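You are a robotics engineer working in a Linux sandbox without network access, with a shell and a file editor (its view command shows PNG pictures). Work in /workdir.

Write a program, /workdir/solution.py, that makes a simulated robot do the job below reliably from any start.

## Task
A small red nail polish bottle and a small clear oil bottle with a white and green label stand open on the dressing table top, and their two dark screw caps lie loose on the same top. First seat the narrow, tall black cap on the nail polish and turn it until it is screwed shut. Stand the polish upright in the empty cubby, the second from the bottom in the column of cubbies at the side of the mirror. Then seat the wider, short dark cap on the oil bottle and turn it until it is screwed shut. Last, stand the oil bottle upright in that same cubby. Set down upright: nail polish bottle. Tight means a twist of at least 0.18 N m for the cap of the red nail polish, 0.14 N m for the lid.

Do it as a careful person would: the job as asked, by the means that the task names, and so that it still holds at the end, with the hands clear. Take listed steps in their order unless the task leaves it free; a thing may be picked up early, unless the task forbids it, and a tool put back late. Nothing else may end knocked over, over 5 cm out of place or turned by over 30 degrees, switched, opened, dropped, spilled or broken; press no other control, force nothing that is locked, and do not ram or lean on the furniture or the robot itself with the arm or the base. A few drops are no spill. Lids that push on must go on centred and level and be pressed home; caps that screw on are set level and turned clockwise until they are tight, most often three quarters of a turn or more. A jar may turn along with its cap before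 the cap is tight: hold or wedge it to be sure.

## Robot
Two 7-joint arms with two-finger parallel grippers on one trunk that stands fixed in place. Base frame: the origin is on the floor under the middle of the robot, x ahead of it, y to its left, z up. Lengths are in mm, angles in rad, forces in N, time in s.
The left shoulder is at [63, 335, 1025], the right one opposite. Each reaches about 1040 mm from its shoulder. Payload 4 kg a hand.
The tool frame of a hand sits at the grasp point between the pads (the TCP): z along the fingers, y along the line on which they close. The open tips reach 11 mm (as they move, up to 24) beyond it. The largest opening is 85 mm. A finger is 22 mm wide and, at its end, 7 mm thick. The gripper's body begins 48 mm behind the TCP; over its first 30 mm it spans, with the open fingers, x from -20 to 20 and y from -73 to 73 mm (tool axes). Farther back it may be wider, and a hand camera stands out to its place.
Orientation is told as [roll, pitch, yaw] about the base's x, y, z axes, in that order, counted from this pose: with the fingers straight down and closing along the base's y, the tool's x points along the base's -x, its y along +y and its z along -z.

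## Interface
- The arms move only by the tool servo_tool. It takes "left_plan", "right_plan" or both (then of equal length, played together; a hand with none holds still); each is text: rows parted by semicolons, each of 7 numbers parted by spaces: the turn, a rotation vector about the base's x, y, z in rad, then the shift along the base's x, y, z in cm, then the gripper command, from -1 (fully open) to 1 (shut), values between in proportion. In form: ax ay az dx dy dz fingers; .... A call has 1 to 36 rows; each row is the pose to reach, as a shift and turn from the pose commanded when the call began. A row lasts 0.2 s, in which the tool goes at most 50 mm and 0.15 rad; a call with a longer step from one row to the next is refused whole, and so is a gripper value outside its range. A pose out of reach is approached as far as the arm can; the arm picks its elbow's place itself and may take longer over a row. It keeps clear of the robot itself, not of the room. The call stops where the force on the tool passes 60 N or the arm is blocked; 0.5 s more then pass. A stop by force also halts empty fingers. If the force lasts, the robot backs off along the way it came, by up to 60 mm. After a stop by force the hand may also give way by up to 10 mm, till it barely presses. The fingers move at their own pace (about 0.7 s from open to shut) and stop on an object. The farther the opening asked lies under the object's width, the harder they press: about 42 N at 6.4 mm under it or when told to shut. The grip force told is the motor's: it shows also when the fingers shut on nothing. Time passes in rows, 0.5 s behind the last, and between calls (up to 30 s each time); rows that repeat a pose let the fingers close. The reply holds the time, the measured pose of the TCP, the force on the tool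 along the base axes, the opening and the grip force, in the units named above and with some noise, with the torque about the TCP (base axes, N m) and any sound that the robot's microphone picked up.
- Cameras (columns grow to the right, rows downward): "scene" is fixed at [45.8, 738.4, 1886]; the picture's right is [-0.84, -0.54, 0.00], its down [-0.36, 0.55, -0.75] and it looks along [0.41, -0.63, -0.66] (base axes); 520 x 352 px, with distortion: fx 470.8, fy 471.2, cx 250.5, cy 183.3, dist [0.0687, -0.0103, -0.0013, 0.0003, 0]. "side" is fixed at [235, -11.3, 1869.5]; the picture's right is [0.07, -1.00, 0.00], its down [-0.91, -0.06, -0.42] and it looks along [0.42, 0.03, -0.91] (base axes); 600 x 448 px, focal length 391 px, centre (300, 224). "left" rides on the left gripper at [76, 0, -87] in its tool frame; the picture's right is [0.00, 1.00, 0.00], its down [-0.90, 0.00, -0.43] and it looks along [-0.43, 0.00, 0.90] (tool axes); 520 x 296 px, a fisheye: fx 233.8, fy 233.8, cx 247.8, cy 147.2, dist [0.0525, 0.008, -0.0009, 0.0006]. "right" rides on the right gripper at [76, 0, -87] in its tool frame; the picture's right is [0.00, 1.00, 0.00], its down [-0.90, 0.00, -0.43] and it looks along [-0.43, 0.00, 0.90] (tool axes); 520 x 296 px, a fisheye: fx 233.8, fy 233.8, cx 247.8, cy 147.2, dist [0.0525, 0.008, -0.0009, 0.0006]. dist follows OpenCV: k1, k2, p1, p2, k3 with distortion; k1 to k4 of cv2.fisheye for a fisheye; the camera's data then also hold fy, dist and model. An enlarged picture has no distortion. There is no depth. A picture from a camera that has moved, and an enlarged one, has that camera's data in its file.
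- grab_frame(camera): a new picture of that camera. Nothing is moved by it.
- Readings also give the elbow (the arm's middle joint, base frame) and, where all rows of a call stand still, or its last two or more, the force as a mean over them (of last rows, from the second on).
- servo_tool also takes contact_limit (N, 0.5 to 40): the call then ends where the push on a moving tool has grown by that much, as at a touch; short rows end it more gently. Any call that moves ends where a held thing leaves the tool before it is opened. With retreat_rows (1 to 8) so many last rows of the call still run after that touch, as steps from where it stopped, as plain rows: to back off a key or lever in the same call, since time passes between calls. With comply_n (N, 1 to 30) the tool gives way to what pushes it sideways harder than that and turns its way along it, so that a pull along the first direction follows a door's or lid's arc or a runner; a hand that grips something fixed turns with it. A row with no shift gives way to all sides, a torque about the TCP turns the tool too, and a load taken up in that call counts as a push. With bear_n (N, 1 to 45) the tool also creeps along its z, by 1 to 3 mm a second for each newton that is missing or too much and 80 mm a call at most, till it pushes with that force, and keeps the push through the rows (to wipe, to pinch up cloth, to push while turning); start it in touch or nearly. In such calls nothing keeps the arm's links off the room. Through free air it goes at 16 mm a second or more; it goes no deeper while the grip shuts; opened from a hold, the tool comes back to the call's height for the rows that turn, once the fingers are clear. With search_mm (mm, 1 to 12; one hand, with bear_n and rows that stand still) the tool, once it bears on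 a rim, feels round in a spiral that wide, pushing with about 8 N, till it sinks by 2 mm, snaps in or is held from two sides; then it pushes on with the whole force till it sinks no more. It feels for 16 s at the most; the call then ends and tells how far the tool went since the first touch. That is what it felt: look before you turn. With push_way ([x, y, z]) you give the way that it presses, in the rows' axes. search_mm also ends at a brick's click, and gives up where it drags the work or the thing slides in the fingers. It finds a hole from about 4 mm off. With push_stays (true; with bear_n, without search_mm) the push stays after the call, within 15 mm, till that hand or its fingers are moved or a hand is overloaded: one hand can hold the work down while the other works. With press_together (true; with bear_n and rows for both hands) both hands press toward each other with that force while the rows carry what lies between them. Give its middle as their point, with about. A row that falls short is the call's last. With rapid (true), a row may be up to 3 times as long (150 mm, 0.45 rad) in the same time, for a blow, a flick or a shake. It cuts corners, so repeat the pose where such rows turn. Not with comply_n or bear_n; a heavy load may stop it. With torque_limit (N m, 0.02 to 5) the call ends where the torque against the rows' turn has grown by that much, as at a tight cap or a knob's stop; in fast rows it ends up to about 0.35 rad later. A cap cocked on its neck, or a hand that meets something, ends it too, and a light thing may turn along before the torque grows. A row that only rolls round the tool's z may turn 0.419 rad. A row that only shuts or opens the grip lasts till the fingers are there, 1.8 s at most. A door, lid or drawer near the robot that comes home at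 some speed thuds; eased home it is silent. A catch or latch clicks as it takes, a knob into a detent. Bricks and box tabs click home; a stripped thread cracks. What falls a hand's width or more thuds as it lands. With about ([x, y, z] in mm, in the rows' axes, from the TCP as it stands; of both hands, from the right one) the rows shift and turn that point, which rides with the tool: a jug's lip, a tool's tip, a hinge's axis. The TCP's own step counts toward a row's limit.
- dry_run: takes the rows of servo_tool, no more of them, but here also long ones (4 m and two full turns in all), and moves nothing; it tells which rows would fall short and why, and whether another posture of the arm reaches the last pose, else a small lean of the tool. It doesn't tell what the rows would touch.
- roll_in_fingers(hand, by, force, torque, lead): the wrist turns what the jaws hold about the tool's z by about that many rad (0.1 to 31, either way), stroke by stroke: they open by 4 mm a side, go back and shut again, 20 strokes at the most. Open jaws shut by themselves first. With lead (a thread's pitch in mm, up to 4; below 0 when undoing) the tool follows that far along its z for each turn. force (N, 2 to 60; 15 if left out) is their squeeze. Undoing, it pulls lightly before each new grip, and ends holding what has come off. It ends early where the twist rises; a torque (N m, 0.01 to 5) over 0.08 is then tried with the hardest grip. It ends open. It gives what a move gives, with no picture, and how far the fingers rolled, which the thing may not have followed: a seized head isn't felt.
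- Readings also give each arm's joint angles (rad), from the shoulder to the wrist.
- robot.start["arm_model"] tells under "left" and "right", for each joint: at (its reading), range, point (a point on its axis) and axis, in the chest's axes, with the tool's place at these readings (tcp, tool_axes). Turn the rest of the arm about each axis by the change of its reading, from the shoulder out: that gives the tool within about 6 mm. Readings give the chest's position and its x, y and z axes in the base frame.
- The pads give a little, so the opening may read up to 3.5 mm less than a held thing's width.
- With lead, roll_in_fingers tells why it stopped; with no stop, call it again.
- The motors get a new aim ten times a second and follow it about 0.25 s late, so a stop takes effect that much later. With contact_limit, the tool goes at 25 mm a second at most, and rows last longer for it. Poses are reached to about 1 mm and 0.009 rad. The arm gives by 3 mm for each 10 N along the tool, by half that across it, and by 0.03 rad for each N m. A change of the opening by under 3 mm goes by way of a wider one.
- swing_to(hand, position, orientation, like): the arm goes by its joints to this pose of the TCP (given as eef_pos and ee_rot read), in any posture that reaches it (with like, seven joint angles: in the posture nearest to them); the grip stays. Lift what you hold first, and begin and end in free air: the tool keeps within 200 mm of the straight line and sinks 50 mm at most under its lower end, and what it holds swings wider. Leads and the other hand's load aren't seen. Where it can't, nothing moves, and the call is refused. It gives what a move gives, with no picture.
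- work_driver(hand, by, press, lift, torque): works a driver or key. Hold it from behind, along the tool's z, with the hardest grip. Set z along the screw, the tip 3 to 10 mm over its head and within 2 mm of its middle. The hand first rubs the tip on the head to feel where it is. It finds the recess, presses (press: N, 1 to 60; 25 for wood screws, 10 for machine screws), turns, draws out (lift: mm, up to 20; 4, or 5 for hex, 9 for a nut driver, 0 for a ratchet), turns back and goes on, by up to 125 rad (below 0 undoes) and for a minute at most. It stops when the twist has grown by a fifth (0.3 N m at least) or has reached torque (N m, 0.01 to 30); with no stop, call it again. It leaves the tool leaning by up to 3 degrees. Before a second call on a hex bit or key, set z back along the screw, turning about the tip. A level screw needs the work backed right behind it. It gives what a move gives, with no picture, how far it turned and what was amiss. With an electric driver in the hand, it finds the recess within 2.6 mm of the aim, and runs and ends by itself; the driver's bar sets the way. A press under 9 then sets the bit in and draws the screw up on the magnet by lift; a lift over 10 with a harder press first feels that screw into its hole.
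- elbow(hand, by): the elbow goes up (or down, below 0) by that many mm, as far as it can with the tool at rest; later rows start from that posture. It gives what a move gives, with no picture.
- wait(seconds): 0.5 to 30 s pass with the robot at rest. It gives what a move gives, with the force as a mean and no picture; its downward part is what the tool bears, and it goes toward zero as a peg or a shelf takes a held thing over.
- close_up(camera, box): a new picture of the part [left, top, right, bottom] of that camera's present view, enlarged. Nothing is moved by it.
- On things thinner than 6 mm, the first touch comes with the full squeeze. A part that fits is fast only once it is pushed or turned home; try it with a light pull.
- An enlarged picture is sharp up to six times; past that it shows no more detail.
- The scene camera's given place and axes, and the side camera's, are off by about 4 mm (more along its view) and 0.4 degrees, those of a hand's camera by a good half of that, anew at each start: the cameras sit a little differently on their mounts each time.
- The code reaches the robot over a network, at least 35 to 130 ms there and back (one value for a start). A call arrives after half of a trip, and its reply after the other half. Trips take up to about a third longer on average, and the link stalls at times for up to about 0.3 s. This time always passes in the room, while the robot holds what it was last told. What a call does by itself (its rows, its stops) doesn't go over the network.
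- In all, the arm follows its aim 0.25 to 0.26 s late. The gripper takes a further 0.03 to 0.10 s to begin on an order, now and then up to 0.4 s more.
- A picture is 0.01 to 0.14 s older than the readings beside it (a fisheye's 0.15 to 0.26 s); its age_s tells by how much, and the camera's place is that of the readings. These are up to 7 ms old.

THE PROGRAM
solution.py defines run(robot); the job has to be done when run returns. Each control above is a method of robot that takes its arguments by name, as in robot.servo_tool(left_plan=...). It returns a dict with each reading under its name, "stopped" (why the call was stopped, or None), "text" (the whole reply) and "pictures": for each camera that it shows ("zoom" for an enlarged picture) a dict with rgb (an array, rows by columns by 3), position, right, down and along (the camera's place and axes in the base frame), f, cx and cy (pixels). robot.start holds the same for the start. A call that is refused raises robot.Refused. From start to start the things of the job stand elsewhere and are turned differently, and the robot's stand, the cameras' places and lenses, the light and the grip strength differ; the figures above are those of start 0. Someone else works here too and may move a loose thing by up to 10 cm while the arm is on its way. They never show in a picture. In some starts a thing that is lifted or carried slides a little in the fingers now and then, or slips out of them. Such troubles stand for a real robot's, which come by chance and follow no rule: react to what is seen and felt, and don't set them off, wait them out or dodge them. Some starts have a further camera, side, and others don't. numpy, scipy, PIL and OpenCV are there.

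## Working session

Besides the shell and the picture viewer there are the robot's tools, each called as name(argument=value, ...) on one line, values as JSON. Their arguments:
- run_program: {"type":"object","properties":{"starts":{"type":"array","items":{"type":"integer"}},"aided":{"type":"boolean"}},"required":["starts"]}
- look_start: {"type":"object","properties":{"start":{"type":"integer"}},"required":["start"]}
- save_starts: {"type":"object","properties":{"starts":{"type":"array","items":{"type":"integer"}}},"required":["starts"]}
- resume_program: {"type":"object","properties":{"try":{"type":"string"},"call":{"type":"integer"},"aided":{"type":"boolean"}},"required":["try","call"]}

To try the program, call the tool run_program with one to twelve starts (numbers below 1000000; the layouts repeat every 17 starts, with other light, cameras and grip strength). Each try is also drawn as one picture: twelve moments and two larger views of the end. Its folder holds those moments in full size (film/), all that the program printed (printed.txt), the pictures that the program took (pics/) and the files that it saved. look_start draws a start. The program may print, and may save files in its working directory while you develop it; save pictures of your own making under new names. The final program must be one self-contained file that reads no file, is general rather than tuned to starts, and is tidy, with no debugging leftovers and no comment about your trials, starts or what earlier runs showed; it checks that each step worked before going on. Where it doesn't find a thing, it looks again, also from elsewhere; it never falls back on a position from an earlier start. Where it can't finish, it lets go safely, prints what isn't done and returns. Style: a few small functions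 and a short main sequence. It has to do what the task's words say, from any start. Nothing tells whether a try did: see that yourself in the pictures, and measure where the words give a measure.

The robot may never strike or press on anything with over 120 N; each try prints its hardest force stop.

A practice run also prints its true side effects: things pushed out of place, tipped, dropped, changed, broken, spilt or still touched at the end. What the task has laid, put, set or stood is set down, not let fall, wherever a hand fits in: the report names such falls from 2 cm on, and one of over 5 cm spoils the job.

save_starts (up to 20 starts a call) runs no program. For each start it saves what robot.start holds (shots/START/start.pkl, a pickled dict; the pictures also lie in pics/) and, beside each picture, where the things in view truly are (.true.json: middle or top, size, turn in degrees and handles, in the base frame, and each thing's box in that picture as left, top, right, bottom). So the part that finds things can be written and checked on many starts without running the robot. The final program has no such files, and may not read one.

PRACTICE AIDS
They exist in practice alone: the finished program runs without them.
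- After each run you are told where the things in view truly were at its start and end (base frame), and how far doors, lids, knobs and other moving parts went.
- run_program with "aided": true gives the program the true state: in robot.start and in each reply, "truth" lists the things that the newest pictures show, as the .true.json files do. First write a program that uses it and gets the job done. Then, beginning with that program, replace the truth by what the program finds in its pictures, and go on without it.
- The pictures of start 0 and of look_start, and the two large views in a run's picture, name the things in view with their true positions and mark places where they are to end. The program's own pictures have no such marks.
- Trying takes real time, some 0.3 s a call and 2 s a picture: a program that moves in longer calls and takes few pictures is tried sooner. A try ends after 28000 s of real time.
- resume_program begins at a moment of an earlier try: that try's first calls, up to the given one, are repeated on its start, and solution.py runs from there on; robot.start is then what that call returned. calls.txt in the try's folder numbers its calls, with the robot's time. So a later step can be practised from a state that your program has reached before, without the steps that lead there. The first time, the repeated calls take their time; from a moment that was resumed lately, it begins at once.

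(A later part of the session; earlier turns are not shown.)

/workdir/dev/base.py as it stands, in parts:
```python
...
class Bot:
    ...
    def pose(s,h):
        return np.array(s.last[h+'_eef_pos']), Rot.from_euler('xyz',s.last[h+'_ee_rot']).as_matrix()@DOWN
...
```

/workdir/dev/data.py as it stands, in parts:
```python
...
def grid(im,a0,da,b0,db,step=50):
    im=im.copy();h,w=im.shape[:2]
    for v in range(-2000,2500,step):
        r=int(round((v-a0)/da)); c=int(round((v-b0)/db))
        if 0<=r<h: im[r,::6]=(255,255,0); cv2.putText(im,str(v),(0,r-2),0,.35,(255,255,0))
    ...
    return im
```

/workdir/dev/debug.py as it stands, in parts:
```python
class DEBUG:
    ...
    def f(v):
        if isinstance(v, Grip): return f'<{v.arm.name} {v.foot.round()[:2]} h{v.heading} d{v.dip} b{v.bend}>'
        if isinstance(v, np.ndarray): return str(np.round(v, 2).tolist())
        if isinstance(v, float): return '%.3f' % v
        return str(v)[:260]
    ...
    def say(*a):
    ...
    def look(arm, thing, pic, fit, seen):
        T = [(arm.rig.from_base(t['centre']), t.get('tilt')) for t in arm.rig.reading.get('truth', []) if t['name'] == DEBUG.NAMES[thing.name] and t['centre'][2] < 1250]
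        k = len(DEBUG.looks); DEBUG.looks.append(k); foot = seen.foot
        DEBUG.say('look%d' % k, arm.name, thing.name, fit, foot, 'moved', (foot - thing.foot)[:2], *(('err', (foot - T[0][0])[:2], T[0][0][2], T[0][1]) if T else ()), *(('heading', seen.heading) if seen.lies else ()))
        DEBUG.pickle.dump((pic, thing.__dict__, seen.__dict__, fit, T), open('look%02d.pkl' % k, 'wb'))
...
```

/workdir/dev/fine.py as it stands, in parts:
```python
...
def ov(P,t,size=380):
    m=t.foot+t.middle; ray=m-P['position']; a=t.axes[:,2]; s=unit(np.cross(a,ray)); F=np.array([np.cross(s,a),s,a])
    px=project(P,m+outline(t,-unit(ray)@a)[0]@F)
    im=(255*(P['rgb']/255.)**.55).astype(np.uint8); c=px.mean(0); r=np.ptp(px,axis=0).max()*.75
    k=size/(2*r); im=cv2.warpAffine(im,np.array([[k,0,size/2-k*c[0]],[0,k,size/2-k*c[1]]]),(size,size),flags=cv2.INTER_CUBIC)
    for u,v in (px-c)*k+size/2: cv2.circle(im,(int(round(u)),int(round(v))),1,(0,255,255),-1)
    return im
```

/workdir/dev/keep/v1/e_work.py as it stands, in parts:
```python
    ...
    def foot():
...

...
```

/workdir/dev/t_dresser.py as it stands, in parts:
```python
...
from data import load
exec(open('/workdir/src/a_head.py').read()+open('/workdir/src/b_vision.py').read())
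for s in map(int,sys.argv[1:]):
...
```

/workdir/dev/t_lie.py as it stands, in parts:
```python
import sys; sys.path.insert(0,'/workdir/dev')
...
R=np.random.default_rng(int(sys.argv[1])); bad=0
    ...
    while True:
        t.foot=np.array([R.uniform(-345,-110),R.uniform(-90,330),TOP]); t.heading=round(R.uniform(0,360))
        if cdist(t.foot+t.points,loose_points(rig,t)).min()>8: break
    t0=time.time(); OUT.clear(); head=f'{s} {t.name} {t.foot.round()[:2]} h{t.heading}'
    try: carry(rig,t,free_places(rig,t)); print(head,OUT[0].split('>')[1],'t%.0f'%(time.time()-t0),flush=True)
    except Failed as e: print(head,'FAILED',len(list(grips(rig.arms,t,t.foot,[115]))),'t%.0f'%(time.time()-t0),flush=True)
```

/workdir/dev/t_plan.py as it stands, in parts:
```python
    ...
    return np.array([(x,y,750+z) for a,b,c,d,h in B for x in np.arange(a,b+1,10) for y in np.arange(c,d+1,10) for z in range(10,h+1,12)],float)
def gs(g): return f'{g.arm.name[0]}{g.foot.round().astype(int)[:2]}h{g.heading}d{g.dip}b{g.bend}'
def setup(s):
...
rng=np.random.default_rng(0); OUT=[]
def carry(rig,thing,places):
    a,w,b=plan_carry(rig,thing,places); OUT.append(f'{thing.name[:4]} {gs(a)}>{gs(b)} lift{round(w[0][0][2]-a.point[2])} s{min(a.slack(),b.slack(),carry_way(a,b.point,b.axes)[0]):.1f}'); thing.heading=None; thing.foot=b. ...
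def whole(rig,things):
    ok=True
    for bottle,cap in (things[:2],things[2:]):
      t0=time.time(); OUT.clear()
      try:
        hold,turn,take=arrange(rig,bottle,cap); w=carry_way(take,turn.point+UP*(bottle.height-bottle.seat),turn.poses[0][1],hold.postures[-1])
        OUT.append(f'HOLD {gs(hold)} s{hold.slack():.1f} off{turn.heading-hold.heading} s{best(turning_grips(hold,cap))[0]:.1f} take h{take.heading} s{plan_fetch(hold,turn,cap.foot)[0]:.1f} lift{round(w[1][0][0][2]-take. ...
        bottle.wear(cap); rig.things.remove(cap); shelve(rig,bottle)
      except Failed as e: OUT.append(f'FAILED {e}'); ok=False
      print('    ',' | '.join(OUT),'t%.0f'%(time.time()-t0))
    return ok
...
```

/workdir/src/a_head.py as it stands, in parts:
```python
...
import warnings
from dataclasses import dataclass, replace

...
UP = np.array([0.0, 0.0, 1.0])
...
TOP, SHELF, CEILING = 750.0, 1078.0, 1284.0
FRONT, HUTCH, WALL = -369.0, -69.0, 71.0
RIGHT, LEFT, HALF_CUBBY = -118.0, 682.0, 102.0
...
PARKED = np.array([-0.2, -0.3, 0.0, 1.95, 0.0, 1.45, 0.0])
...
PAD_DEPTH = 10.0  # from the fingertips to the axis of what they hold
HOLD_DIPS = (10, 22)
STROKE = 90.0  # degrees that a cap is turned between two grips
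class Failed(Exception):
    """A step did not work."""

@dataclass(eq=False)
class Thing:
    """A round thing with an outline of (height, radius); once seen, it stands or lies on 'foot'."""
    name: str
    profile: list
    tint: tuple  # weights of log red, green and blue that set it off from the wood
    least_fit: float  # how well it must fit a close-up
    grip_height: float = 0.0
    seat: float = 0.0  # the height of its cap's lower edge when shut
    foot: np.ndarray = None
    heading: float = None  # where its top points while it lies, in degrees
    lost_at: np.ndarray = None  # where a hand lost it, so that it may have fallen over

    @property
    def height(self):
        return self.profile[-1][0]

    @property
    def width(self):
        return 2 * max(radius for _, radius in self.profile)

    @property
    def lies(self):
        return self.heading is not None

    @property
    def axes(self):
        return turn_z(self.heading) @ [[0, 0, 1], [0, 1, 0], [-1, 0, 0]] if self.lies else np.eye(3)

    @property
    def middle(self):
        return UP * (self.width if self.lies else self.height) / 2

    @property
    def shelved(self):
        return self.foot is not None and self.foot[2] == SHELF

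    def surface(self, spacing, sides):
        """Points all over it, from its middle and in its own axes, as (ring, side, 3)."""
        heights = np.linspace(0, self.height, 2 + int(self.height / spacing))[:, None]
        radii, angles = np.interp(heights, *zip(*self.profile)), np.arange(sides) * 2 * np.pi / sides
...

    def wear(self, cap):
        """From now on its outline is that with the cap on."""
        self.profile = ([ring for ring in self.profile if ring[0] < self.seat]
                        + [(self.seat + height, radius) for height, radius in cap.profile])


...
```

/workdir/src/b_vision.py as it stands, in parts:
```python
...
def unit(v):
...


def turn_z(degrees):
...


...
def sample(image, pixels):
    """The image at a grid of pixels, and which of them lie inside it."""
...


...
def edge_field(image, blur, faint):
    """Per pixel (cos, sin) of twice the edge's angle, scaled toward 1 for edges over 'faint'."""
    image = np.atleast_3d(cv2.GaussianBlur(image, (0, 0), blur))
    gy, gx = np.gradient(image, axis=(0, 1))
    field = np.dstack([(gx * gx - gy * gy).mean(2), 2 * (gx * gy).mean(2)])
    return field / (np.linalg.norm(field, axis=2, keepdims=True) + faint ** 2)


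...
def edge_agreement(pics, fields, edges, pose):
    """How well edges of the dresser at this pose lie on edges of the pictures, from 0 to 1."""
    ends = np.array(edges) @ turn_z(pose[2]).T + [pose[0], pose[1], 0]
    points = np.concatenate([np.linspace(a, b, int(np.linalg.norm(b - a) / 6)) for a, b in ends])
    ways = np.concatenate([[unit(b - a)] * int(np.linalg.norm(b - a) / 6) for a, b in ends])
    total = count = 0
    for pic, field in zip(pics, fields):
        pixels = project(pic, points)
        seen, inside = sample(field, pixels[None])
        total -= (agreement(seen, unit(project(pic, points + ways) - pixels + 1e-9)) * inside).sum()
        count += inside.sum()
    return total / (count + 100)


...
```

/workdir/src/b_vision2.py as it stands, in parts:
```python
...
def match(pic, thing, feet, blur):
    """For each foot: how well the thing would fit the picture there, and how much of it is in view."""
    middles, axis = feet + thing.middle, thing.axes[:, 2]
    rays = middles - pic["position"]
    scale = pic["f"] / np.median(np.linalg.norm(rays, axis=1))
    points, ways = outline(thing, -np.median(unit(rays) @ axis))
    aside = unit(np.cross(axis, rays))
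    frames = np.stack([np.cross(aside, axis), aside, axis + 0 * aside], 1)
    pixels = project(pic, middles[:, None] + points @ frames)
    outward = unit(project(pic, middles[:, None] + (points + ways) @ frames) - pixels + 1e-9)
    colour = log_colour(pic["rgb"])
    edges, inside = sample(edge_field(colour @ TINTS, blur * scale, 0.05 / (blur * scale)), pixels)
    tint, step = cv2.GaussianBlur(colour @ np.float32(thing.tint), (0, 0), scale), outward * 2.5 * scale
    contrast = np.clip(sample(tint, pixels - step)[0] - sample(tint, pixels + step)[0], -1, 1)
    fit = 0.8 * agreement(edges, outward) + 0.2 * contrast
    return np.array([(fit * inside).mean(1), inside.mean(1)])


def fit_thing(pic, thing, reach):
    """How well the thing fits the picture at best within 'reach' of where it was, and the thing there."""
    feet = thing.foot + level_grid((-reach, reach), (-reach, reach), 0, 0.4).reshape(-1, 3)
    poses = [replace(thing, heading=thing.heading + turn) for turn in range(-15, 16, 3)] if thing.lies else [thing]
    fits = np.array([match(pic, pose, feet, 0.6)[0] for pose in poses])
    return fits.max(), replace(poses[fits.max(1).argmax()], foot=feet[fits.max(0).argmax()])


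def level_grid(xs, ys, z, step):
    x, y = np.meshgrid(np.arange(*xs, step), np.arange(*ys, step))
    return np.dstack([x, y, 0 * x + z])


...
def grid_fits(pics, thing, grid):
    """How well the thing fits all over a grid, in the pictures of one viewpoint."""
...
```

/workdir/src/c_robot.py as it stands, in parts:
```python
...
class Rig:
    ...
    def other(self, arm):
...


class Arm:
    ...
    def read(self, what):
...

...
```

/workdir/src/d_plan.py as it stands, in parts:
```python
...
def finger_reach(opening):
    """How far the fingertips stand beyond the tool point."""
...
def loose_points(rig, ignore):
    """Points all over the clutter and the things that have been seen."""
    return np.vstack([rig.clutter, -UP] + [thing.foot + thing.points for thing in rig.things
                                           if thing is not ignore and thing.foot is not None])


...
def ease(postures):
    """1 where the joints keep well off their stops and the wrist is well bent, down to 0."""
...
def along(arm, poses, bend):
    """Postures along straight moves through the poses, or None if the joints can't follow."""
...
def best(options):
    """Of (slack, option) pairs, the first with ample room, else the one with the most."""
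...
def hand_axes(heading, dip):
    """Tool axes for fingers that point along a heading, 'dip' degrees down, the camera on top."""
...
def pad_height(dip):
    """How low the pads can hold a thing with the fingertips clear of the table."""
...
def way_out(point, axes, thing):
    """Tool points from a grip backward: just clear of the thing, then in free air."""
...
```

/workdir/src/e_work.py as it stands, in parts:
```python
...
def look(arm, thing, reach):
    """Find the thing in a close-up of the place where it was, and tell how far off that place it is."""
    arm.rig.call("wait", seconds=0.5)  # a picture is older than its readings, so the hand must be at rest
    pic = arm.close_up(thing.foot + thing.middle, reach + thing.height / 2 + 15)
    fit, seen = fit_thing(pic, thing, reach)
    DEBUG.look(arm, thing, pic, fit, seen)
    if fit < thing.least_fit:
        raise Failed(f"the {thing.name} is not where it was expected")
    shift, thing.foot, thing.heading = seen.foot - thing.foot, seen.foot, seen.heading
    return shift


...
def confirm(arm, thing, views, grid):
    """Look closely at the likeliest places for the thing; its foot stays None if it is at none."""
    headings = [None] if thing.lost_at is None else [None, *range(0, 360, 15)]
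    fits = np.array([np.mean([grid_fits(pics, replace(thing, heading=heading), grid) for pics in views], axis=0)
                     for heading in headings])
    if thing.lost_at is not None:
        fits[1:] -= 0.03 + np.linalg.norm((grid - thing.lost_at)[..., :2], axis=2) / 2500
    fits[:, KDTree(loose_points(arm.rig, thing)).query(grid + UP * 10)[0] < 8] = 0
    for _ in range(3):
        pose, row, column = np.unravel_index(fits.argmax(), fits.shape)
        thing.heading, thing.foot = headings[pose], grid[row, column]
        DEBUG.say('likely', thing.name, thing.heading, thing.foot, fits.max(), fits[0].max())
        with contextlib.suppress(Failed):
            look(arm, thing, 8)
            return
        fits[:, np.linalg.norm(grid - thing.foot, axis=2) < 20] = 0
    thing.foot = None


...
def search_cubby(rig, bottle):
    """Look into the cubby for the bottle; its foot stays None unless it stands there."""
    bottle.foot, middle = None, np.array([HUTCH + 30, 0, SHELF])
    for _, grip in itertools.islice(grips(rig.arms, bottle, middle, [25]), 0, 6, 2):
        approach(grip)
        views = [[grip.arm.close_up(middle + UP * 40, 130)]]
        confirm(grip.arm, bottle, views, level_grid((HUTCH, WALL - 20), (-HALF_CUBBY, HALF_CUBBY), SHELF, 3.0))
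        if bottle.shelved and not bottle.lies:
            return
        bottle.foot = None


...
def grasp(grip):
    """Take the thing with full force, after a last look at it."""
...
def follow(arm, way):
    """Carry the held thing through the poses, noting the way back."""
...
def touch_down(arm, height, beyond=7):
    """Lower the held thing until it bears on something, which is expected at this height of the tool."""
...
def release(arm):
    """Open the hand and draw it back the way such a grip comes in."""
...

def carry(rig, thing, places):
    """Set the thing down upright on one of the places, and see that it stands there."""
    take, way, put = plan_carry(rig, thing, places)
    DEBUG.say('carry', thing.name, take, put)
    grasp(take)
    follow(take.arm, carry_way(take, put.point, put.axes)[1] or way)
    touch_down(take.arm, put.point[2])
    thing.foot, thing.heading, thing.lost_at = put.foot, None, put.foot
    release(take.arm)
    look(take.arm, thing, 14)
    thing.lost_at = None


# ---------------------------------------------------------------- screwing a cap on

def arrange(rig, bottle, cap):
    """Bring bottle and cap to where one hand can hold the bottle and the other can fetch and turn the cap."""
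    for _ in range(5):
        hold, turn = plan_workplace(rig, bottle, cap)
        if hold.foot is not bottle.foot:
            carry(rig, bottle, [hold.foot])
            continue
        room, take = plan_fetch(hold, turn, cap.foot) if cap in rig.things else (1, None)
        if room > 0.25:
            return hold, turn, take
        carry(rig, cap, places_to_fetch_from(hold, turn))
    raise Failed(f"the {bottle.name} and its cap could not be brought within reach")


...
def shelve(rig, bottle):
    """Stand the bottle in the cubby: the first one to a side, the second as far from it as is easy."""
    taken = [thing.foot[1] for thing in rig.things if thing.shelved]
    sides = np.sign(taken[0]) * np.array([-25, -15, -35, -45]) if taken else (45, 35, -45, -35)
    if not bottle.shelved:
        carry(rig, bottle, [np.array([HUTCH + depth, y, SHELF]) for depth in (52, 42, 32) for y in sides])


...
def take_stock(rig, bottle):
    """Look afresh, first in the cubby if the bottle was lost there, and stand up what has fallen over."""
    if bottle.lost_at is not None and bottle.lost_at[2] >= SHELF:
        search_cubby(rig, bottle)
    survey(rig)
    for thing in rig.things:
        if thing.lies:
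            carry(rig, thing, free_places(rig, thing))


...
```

```bash
cd /workdir && python3 - <<'E'
s=open('src/a_head.py').read()
old=s[s.index('@dataclass(eq=False)\nclass Thing'):s.index('    def wear(self')]
new='''@dataclass(eq=False)
class Thing:
    """A round thing with an outline of (height, radius); once seen, it rests on the point 'foot'."""
    name: str
    profile: list
    tint: tuple  # weights of log red, green and blue that set it off from the wood
    least_fit: float  # how well it must fit a close-up
    grip_height: float = 0.0
    seat: float = 0.0  # the height of its cap's lower edge when shut
    foot: np.ndarray = None
    axis: np.ndarray = field(default_factory=UP.copy)  # from its bottom to its top
    lost_at: np.ndarray = None  # where a hand lost it, so that it may have fallen over

    @property
    def height(self):
        return self.profile[-1][0]

    @property
    def width(self):
        return 2 * max(radius for _, radius in self.profile)

    @property
    def lies(self):
        return abs(self.axis[2]) < 0.5

    @property
    def middle(self):
        return UP * (self.width if self.lies else self.height) / 2

    @property
    def shelved(self):
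        return self.foot is not None and self.foot[2] == SHELF

    def at(self, foot, axis=UP):
        return replace(self, foot=foot, axis=axis)

    def surface(self, spacing, sides):
        """Points all over it, from its middle and with its axis as z, as (ring, side, 3)."""
        heights = np.linspace(0, self.height, 2 + int(self.height / spacing))[:, None]
        radii, angles = np.interp(heights, *zip(*self.profile)), np.arange(sides) * 2 * np.pi / sides
        return np.dstack([radii * np.cos(angles), radii * np.sin(angles), heights - self.height / 2 + 0 * angles])

    @property
    def points(self):
        """Points all over it, from its foot."""
        return self.middle + Rot.align_vectors(self.axis, UP)[0].apply(self.surface(9, 12).reshape(-1, 3))

'''
s=s.replace(old,new).replace('dataclass, replace','dataclass, field, replace')
open('src/a_head.py','w').write(s)

s=open('src/b_vision.py').read()
s=s.replace('''    field = np.dstack([(gx * gx - gy * gy).mean(2), 2 * (gx * gy).mean(2)])
    return field / (np.linalg.norm(field, axis=2, keepdims=True) + faint ** 2)''','''    edges = np.dstack([(gx * gx - gy * gy).mean(2), 2 * (gx * gy).mean(2)])
    return edges / (np.linalg.norm(edges, axis=2, keepdims=True) + faint ** 2)''')
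s=s.replace('for pic, field in zip(pics, fields):','for pic, image in zip(pics, fields):').replace('sample(field, pixels[None])','sample(image, pixels[None])')
open('src/b_vision.py','w').write(s)

s=open('src/b_vision2.py').read()
s=s.replace('thing.axes[:, 2]','thing.axis')
old=s[s.index('    poses = [replace(thing, heading'):s.index('def level_grid')]
new='''    axes = [turn_z(turn) @ thing.axis for turn in (range(-15, 16, 3) if thing.lies else [0])]
    fits = np.array([match(pic, thing.at(None, axis), feet, 0.6)[0] for axis in axes])
    return fits.max(), thing.at(feet[fits.max(0).argmax()], axes[fits.max(1).argmax()])


'''
s=s.replace(old,new)
open('src/b_vision2.py','w').write(s)

s=open('src/d_plan.py').read()
s=s.replace('''    return np.vstack([rig.clutter, -UP] + [thing.foot + thing.points for thing in rig.things
                                           if thing is not ignore and thing.foot is not None])''','''    return np.vstack([rig.clutter, -UP] + [thing.foot + thing.points for thing in rig.things
                                           if thing.name != ignore and thing.foot is not None])''')
s=s.replace('"""Points all over the clutter and the things that have been seen."""','"""Points all over the clutter and the things that have been seen, but for the one named."""')
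s=s[:s.index('@dataclass\nclass Grip')]+'''@dataclass
class Grip:
    """A way to take a thing; with a dip over 90 the hand leans over a lying one, ready to stand it up."""
    arm: Arm
    thing: Thing
    heading: float
    dip: float
    bend: int
    foot: np.ndarray = None

    def __post_init__(self):
        self.aim()

    def aim(self):
        """Go by where the thing was last seen."""
        self.foot = self.thing.foot
        if self.thing.lies:
            self.heading += (np.degrees(np.arctan2(*self.thing.axis[1::-1])) - self.heading + 90) % 180 - 90

    @property
    def opening(self):
        return self.thing.width + 16

    @property
    def axes(self):
        return hand_axes(self.heading, self.dip)

    @property
    def point(self):
        thing, ahead = self.thing, 0
        if self.dip > 90:
            ahead = max(thing.grip_height, pad_height(self.dip - 90)) - thing.height / 2
        pads = turn_z(self.heading) @ [ahead, 0, max(0 if thing.lies else thing.grip_height, pad_height(self.dip))]
        return self.foot + pads - self.axes[:, 2] * (finger_reach(thing.width) - PAD_DEPTH)

    @property
    def poses(self):
        """The tool's way in; from above, it first turns through a stroke."""
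        short, free = way_out(self.point, self.axes, self.thing)
        turns = (STROKE / 2, -STROKE / 2) if self.dip == 90 else (0,)
        return [(free, turn_z(turn) @ self.axes) for turn in turns] + [(short, self.axes), (self.point, self.axes)]

    @functools.cached_property
    def postures(self):
        return along(self.arm, self.poses, self.bend)

    @property
    def strain(self):
        """How far the joints are from the middle of their ranges."""
        return np.square(self.postures[-1] - [0, 0, 0, 1.4, 0, self.bend, 0]) @ [0, 0, 0, 2, 0.3, 1, 0.2]

    def slack(self, other=PARKED):
        if self.postures is None or not slack(self.arm, self.postures[:1], self.opening, other, spare=16):
            return 0.0
        return min(ease(self.postures), slack(self.arm, self.postures, self.opening, other, self.thing.name))

    def goes_on_as(self, other):
        """Whether the other grip is this one, with hand and thing moved together."""
        return ((self.arm, self.bend) == (other.arm, other.bend)
                and abs(self.thing.axis @ self.axes - other.thing.axis @ other.axes).max() < 0.05)


def grips(arms, thing, dips=None, other=PARKED):
    """The possible grips as (slack, grip), those that suit the joints best first."""
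    found = [Grip(arm, thing, heading, dip, bend) for arm in arms for bend in (-1, 1)
             for dip in dips or ((50, 80, 115) if thing.lies else (25, 40, 60))
             for heading in range(-180, 180, 180 if thing.lies else 15)]
    for grip in sorted((grip for grip in found if grip.postures is not None), key=lambda grip: grip.strain):
        if room := grip.slack(other):
            yield room, grip


def carry_way(grip, point, axes, other=PARKED):
    """(slack, poses) of the lowest good way to bring the gripped thing to just over a tool pose."""
    thing, start = grip.thing, grip.point
    load = (thing.points + grip.foot - start) @ grip.axes

    def option(lift):
        if point[2] > SHELF:
            before = point + UP * 20 - 120 * unit(axes[:, 2] * [1, 1, 0])
            way = [(start + UP * lift, grip.axes), (before, axes), (point + UP * 20, axes)]
        else:
            height = max(start[2], point[2]) + lift
            way = [(np.append(start[:2], height), grip.axes), (np.append(point[:2], height), axes)]
        postures = along(grip.arm, [(start + UP * 5, grip.axes)] + way, grip.bend)
        return slack(grip.arm, postures, thing.width, other, thing.name, load), way

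    return best(map(option, (15, 50, 100, 160)))


def plan_carry(rig, thing, targets):
    """A grip, a way and a last grip that bring a thing to be as one of the targets; None if there are none."""
    takes = list(grips(rig.arms, thing))

    def options():
        for target in targets if takes else []:
            pairs = [(min(a, b), take, put) for b, put in grips(rig.arms, target) for a, take in takes
                     if take.goes_on_as(put)]
            pairs.sort(key=lambda pair: (-pair[0], abs(pair[1].heading - pair[2].heading) > 45,
                                         pair[1].strain + pair[2].strain))
            for room, take, put in pairs[:12]:
                way_room, way = carry_way(take, put.point, put.axes)
                yield min(room, way_room), (take, way, put)

    return best(options())[1]


def free_places(rig, thing, room=48):
    """The thing upright at places on the table that are well clear of all else, the nearest first."""
    places = level_grid((FRONT + 50, HUTCH - 40), (RIGHT + 50, LEFT - 50), TOP, 35).reshape(-1, 3)
    places = places[cdist(places, loose_points(rig, thing.name)).min(1) > room]
    return [thing.at(place) for place in sorted(places, key=lambda place: np.linalg.norm(place - thing.foot))]


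def plan_standing_up(rig, thing):
    """A carry that stands a fallen thing up or, failing that, lays it so that the next one can."""
    def ready(pose):
        return plan_carry(rig, pose, free_places(rig, pose)[:8])

    poses = (place.at(place.foot, turn_z(heading)[0])
             for place in free_places(rig, thing, 70) for heading in range(0, 360, 45))
    return ready(thing) or plan_carry(rig, thing, filter(ready, poses))


def turning_grips(hold, cap):
    """(slack, grip) for the other hand on the cap as it sits on the held bottle, a whole stroke long."""
    arm, bottle, holder = hold.arm.rig.other(hold.arm), hold.thing, hold.postures[-1]
    for offset in (0, 30, -30, 60, -60, 90, -90):
        grip = Grip(arm, cap.at(hold.foot + UP * bottle.seat), hold.heading + offset, 90, 1)
        (free, first), (_, last), *_ = grip.poses
        postures = along(arm, [(free, last), (free, first), (grip.point, first), (grip.point, last)], 1)
        room = slack(arm, postures, cap.width + 10, holder, bottle.name)
        if room and grip.postures is not None and slack(arm, grip.postures[:1], grip.opening, holder, spare=16):
            yield min(2.5 * room, ease(postures)), grip  # the hands know each other's place well


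def plan_fetch(hold, turn, cap):
    """(slack, grip) for taking the cap from above and bringing it over the held bottle."""
    holder, mouth = hold.postures[-1], turn.point + UP * (hold.thing.height - hold.thing.seat)
    return best((min(room, 2.5 * carry_way(take, mouth, turn.poses[0][1], holder)[0]), take)
                for room, take in grips([turn.arm], cap, [90], holder) if take.bend == 1)


def places_to_fetch_from(hold, turn, cap):
    """Free places for the cap, out of the holding hand's way, that the turning hand reaches."""
    for place in free_places(hold.arm.rig, cap):
        aside = cdist([place.foot], np.linspace(hold.foot, hold.foot - 250 * hold.axes[:, 2])).min()
        if aside > 90 and plan_fetch(hold, turn, place)[0] >= 1:
            yield place


def plan_workplace(rig, bottle, cap):
    """Grips for holding the bottle, from the side, and for turning the cap; best where both are now."""
    here = [bottle] if min(bottle.foot[0] - FRONT, bottle.foot[1] - RIGHT) > 20 else []
    takes = [grip for _, grip in grips(rig.arms, cap, [90]) if grip.bend == 1 and cap in rig.things]

    def options(holders, cap_stays):
        for place in here + free_places(rig, bottle):
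            for room, hold in grips(holders, place, HOLD_DIPS):
                turn_room, turn = best(turning_grips(hold, cap))
                if turn_room and cap_stays:
                    room = min(room, best((take.slack(hold.postures[-1]), take)
                                          for take in takes if take.arm is turn.arm)[0])
                yield min(room, turn_room) * (2 if place is bottle else 1), (hold, turn)

    room, plan = best(options([arm for arm in rig.arms if any(take.arm is not arm for take in takes)], True))
    if room < 0.7:
        room, plan = best(options(rig.arms, False))
    if not room:
        raise Failed(f"no place where both hands reach the {bottle.name}")
    return plan
'''
open('src/d_plan.py','w').write(s)

s=open('src/e_work.py').read()
s=s.replace("shift, thing.foot, thing.heading = seen.foot - thing.foot, seen.foot, seen.heading","shift, thing.foot, thing.axis = seen.foot - thing.foot, seen.foot, seen.axis")
old=s[s.index('    headings = [None] if'):s.index('    if thing.lost_at is not None:\n        fits')]
s=s.replace(old,'''    axes = [UP] if thing.lost_at is None else [UP] + [turn_z(heading)[0] for heading in range(0, 360, 15)]
    fits = np.array([np.mean([grid_fits(pics, thing.at(None, axis), grid) for pics in views], axis=0) for axis in axes])
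''')
s=s.replace("thing.heading, thing.foot = headings[pose], grid[row, column]","thing.axis, thing.foot = axes[pose], grid[row, column]").replace("thing.name, thing.heading,","thing.name, thing.axis,")
s=s.replace("loose_points(arm.rig, thing)","loose_points(arm.rig, thing.name)")
s=s.replace("grips(rig.arms, bottle, middle, [25])","grips(rig.arms, bottle.at(middle), [25])")
old=s[s.index('def carry('):s.index('# ---------------------------------------------------------------- screwing')]
s=s.replace(old,'''def carry(thing, plan):
    """Set the thing down as planned, and see that it rests there."""
    if not plan:
        raise Failed(f"no way to carry the {thing.name}")
    take, way, put = plan
    DEBUG.say('carry', thing.name, take, put)
    grasp(take)
    follow(take.arm, carry_way(take, put.point, put.axes)[1] or way)
    touch_down(take.arm, put.point[2])
    thing.foot, thing.axis, thing.lost_at = put.foot, put.thing.axis, put.foot
    release(take.arm)
    look(take.arm, thing, 14)
    thing.lost_at = thing.foot if thing.lies else None


''')
s=s.replace('''        if hold.foot is not bottle.foot:
            carry(rig, bottle, [hold.foot])''','''        if hold.thing is not bottle:
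            carry(bottle, plan_carry(rig, bottle, [hold.thing]))''').replace("plan_fetch(hold, turn, cap.foot)","plan_fetch(hold, turn, cap)")
s=s.replace("carry(rig, cap, places_to_fetch_from(hold, turn))","carry(cap, plan_carry(rig, cap, places_to_fetch_from(hold, turn, cap)))")
s=s.replace('''    if not bottle.shelved:
        carry(rig, bottle, [np.array([HUTCH + depth, y, SHELF]) for depth in (52, 42, 32) for y in sides])''','''    places = [bottle.at(np.array([HUTCH + depth, y, SHELF])) for depth in (52, 42, 32) for y in sides]
    if not bottle.shelved:
        carry(bottle, plan_carry(rig, bottle, places))''')
s=s.replace('''    for thing in rig.things:
        if thing.lies:
            carry(rig, thing, free_places(rig, thing))''','''    for thing in rig.things * 3:
        if thing.lies:
            carry(thing, plan_standing_up(rig, thing))''')
open('src/e_work.py','w').write(s)

s=open('dev/debug.py').read()
s=s.replace("*(('heading', seen.heading) if seen.lies else ())","*(('axis', seen.axis) if seen.lies else ())").replace("h{v.heading}","h{v.heading:.0f}")
open('dev/debug.py','w').write(s)
s=open('dev/fine.py').read().replace('t.axes[:,2]','t.axis'); open('dev/fine.py','w').write(s)
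s=open('dev/t_plan.py').read()
s=s.replace("def carry(rig,thing,places):\n    a,w,b=plan_carry(rig,thing,places);","def carry(thing,plan):\n    if not plan: raise Failed('no carry '+thing.name)\n    a,w,b=plan;").replace("thing.heading=None;","thing.axis=b.thing.axis;").replace("plan_fetch(hold,turn,cap.foot)","plan_fetch(hold,turn,cap)").replace("h{g.heading}","h{g.heading:.0f}")
open('dev/t_plan.py','w').write(s)
s=open('dev/t_lie.py').read()
s=s.replace("t.heading=round(R.uniform(0,360))","h=round(R.uniform(0,360)); t.axis=turn_z(h)[:,0]").replace("h{t.heading}","h{h}").replace("loose_points(rig,t)","loose_points(rig,t.name)")
s=s.replace("    try: carry(rig,t,free_places(rig,t)); print(head,OUT[0].split('>')[1],'t%.0f'%(time.time()-t0),flush=True)","    try:\n        for _ in range(3):\n            if t.lies: carry(t,plan_standing_up(rig,t))\n        print(head,len(OUT),t.lies,[o.split()[-1] for o in OUT],'t%.0f'%(time.time()-t0),flush=True)").replace("grips(rig.arms,t,t.foot,[115])","grips(rig.arms,t)")
open('dev/t_lie.py','w').write(s)
E
export OMP_NUM_THREADS=1; (timeout 550 python3 dev/t_lie.py 0 20 & timeout 550 python3 dev/t_lie.py 1 20; wait) 2>&1 | sed 's/  */ /g'
```

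```text
14 oil bottle [-282. -73.] h6 2 False ['s1.0', 's1.0'] t10
2 short cap [-217. 303.] h294 FAILED 0 t0
11 nail polish [-144. -76.] h263 FAILED 0 t0
14 nail polish [-142. 137.] h108 FAILED 0 t0
8 tall cap [-338. -38.] h241 2 False ['s1.0', 's1.0'] t8
```

```bash
cd /workdir; pgrep -af t_lie; cat dev/t_lie.py; grep -n "def plan_standing_up" -A 10 src/d_plan.py
```

```text
import sys; sys.path.insert(0,'/workdir/dev')
from t_plan import *
R=np.random.default_rng(int(sys.argv[1])); bad=0
for i in range(int(sys.argv[2])):
    s=R.integers(17); rig,things=setup(s); k=R.integers(4); t=things[k]
    if k in (0,2): t.wear(things[k+1]); rig.things.remove(things[k+1])
    if k>1: rig.things.remove(things[0]); rig.things.remove(things[1])
    while True:
        t.foot=np.array([R.uniform(-345,-110),R.uniform(-90,330),TOP]); h=round(R.uniform(0,360)); t.axis=turn_z(h)[:,0]
        if cdist(t.foot+t.points,loose_points(rig,t.name)).min()>8: break
    t0=time.time(); OUT.clear(); head=f'{s} {t.name} {t.foot.round()[:2]} h{h}'
    try:
        for _ in range(3):
            if t.lies: carry(t,plan_standing_up(rig,t))
        print(head,len(OUT),t.lies,[o.split()[-1] for o in OUT],'t%.0f'%(time.time()-t0),flush=True)
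    except Failed as e: print(head,'FAILED',len(list(grips(rig.arms,t))),'t%.0f'%(time.time()-t0),flush=True)
300:def plan_standing_up(rig, thing):
301-    """A carry that stands a fallen thing up or, failing that, lays it so that the next one can."""
302-    def ready(pose):
303-        return plan_carry(rig, pose, free_places(rig, pose)[:8])
304-
305-    poses = (place.at(place.foot, turn_z(heading)[0])
306-             for place in free_places(rig, thing, 70) for heading in range(0, 360, 45))
307-    return ready(thing) or plan_carry(rig, thing, filter(ready, poses))
308-
309-
310-def turning_grips(hold, cap):
```

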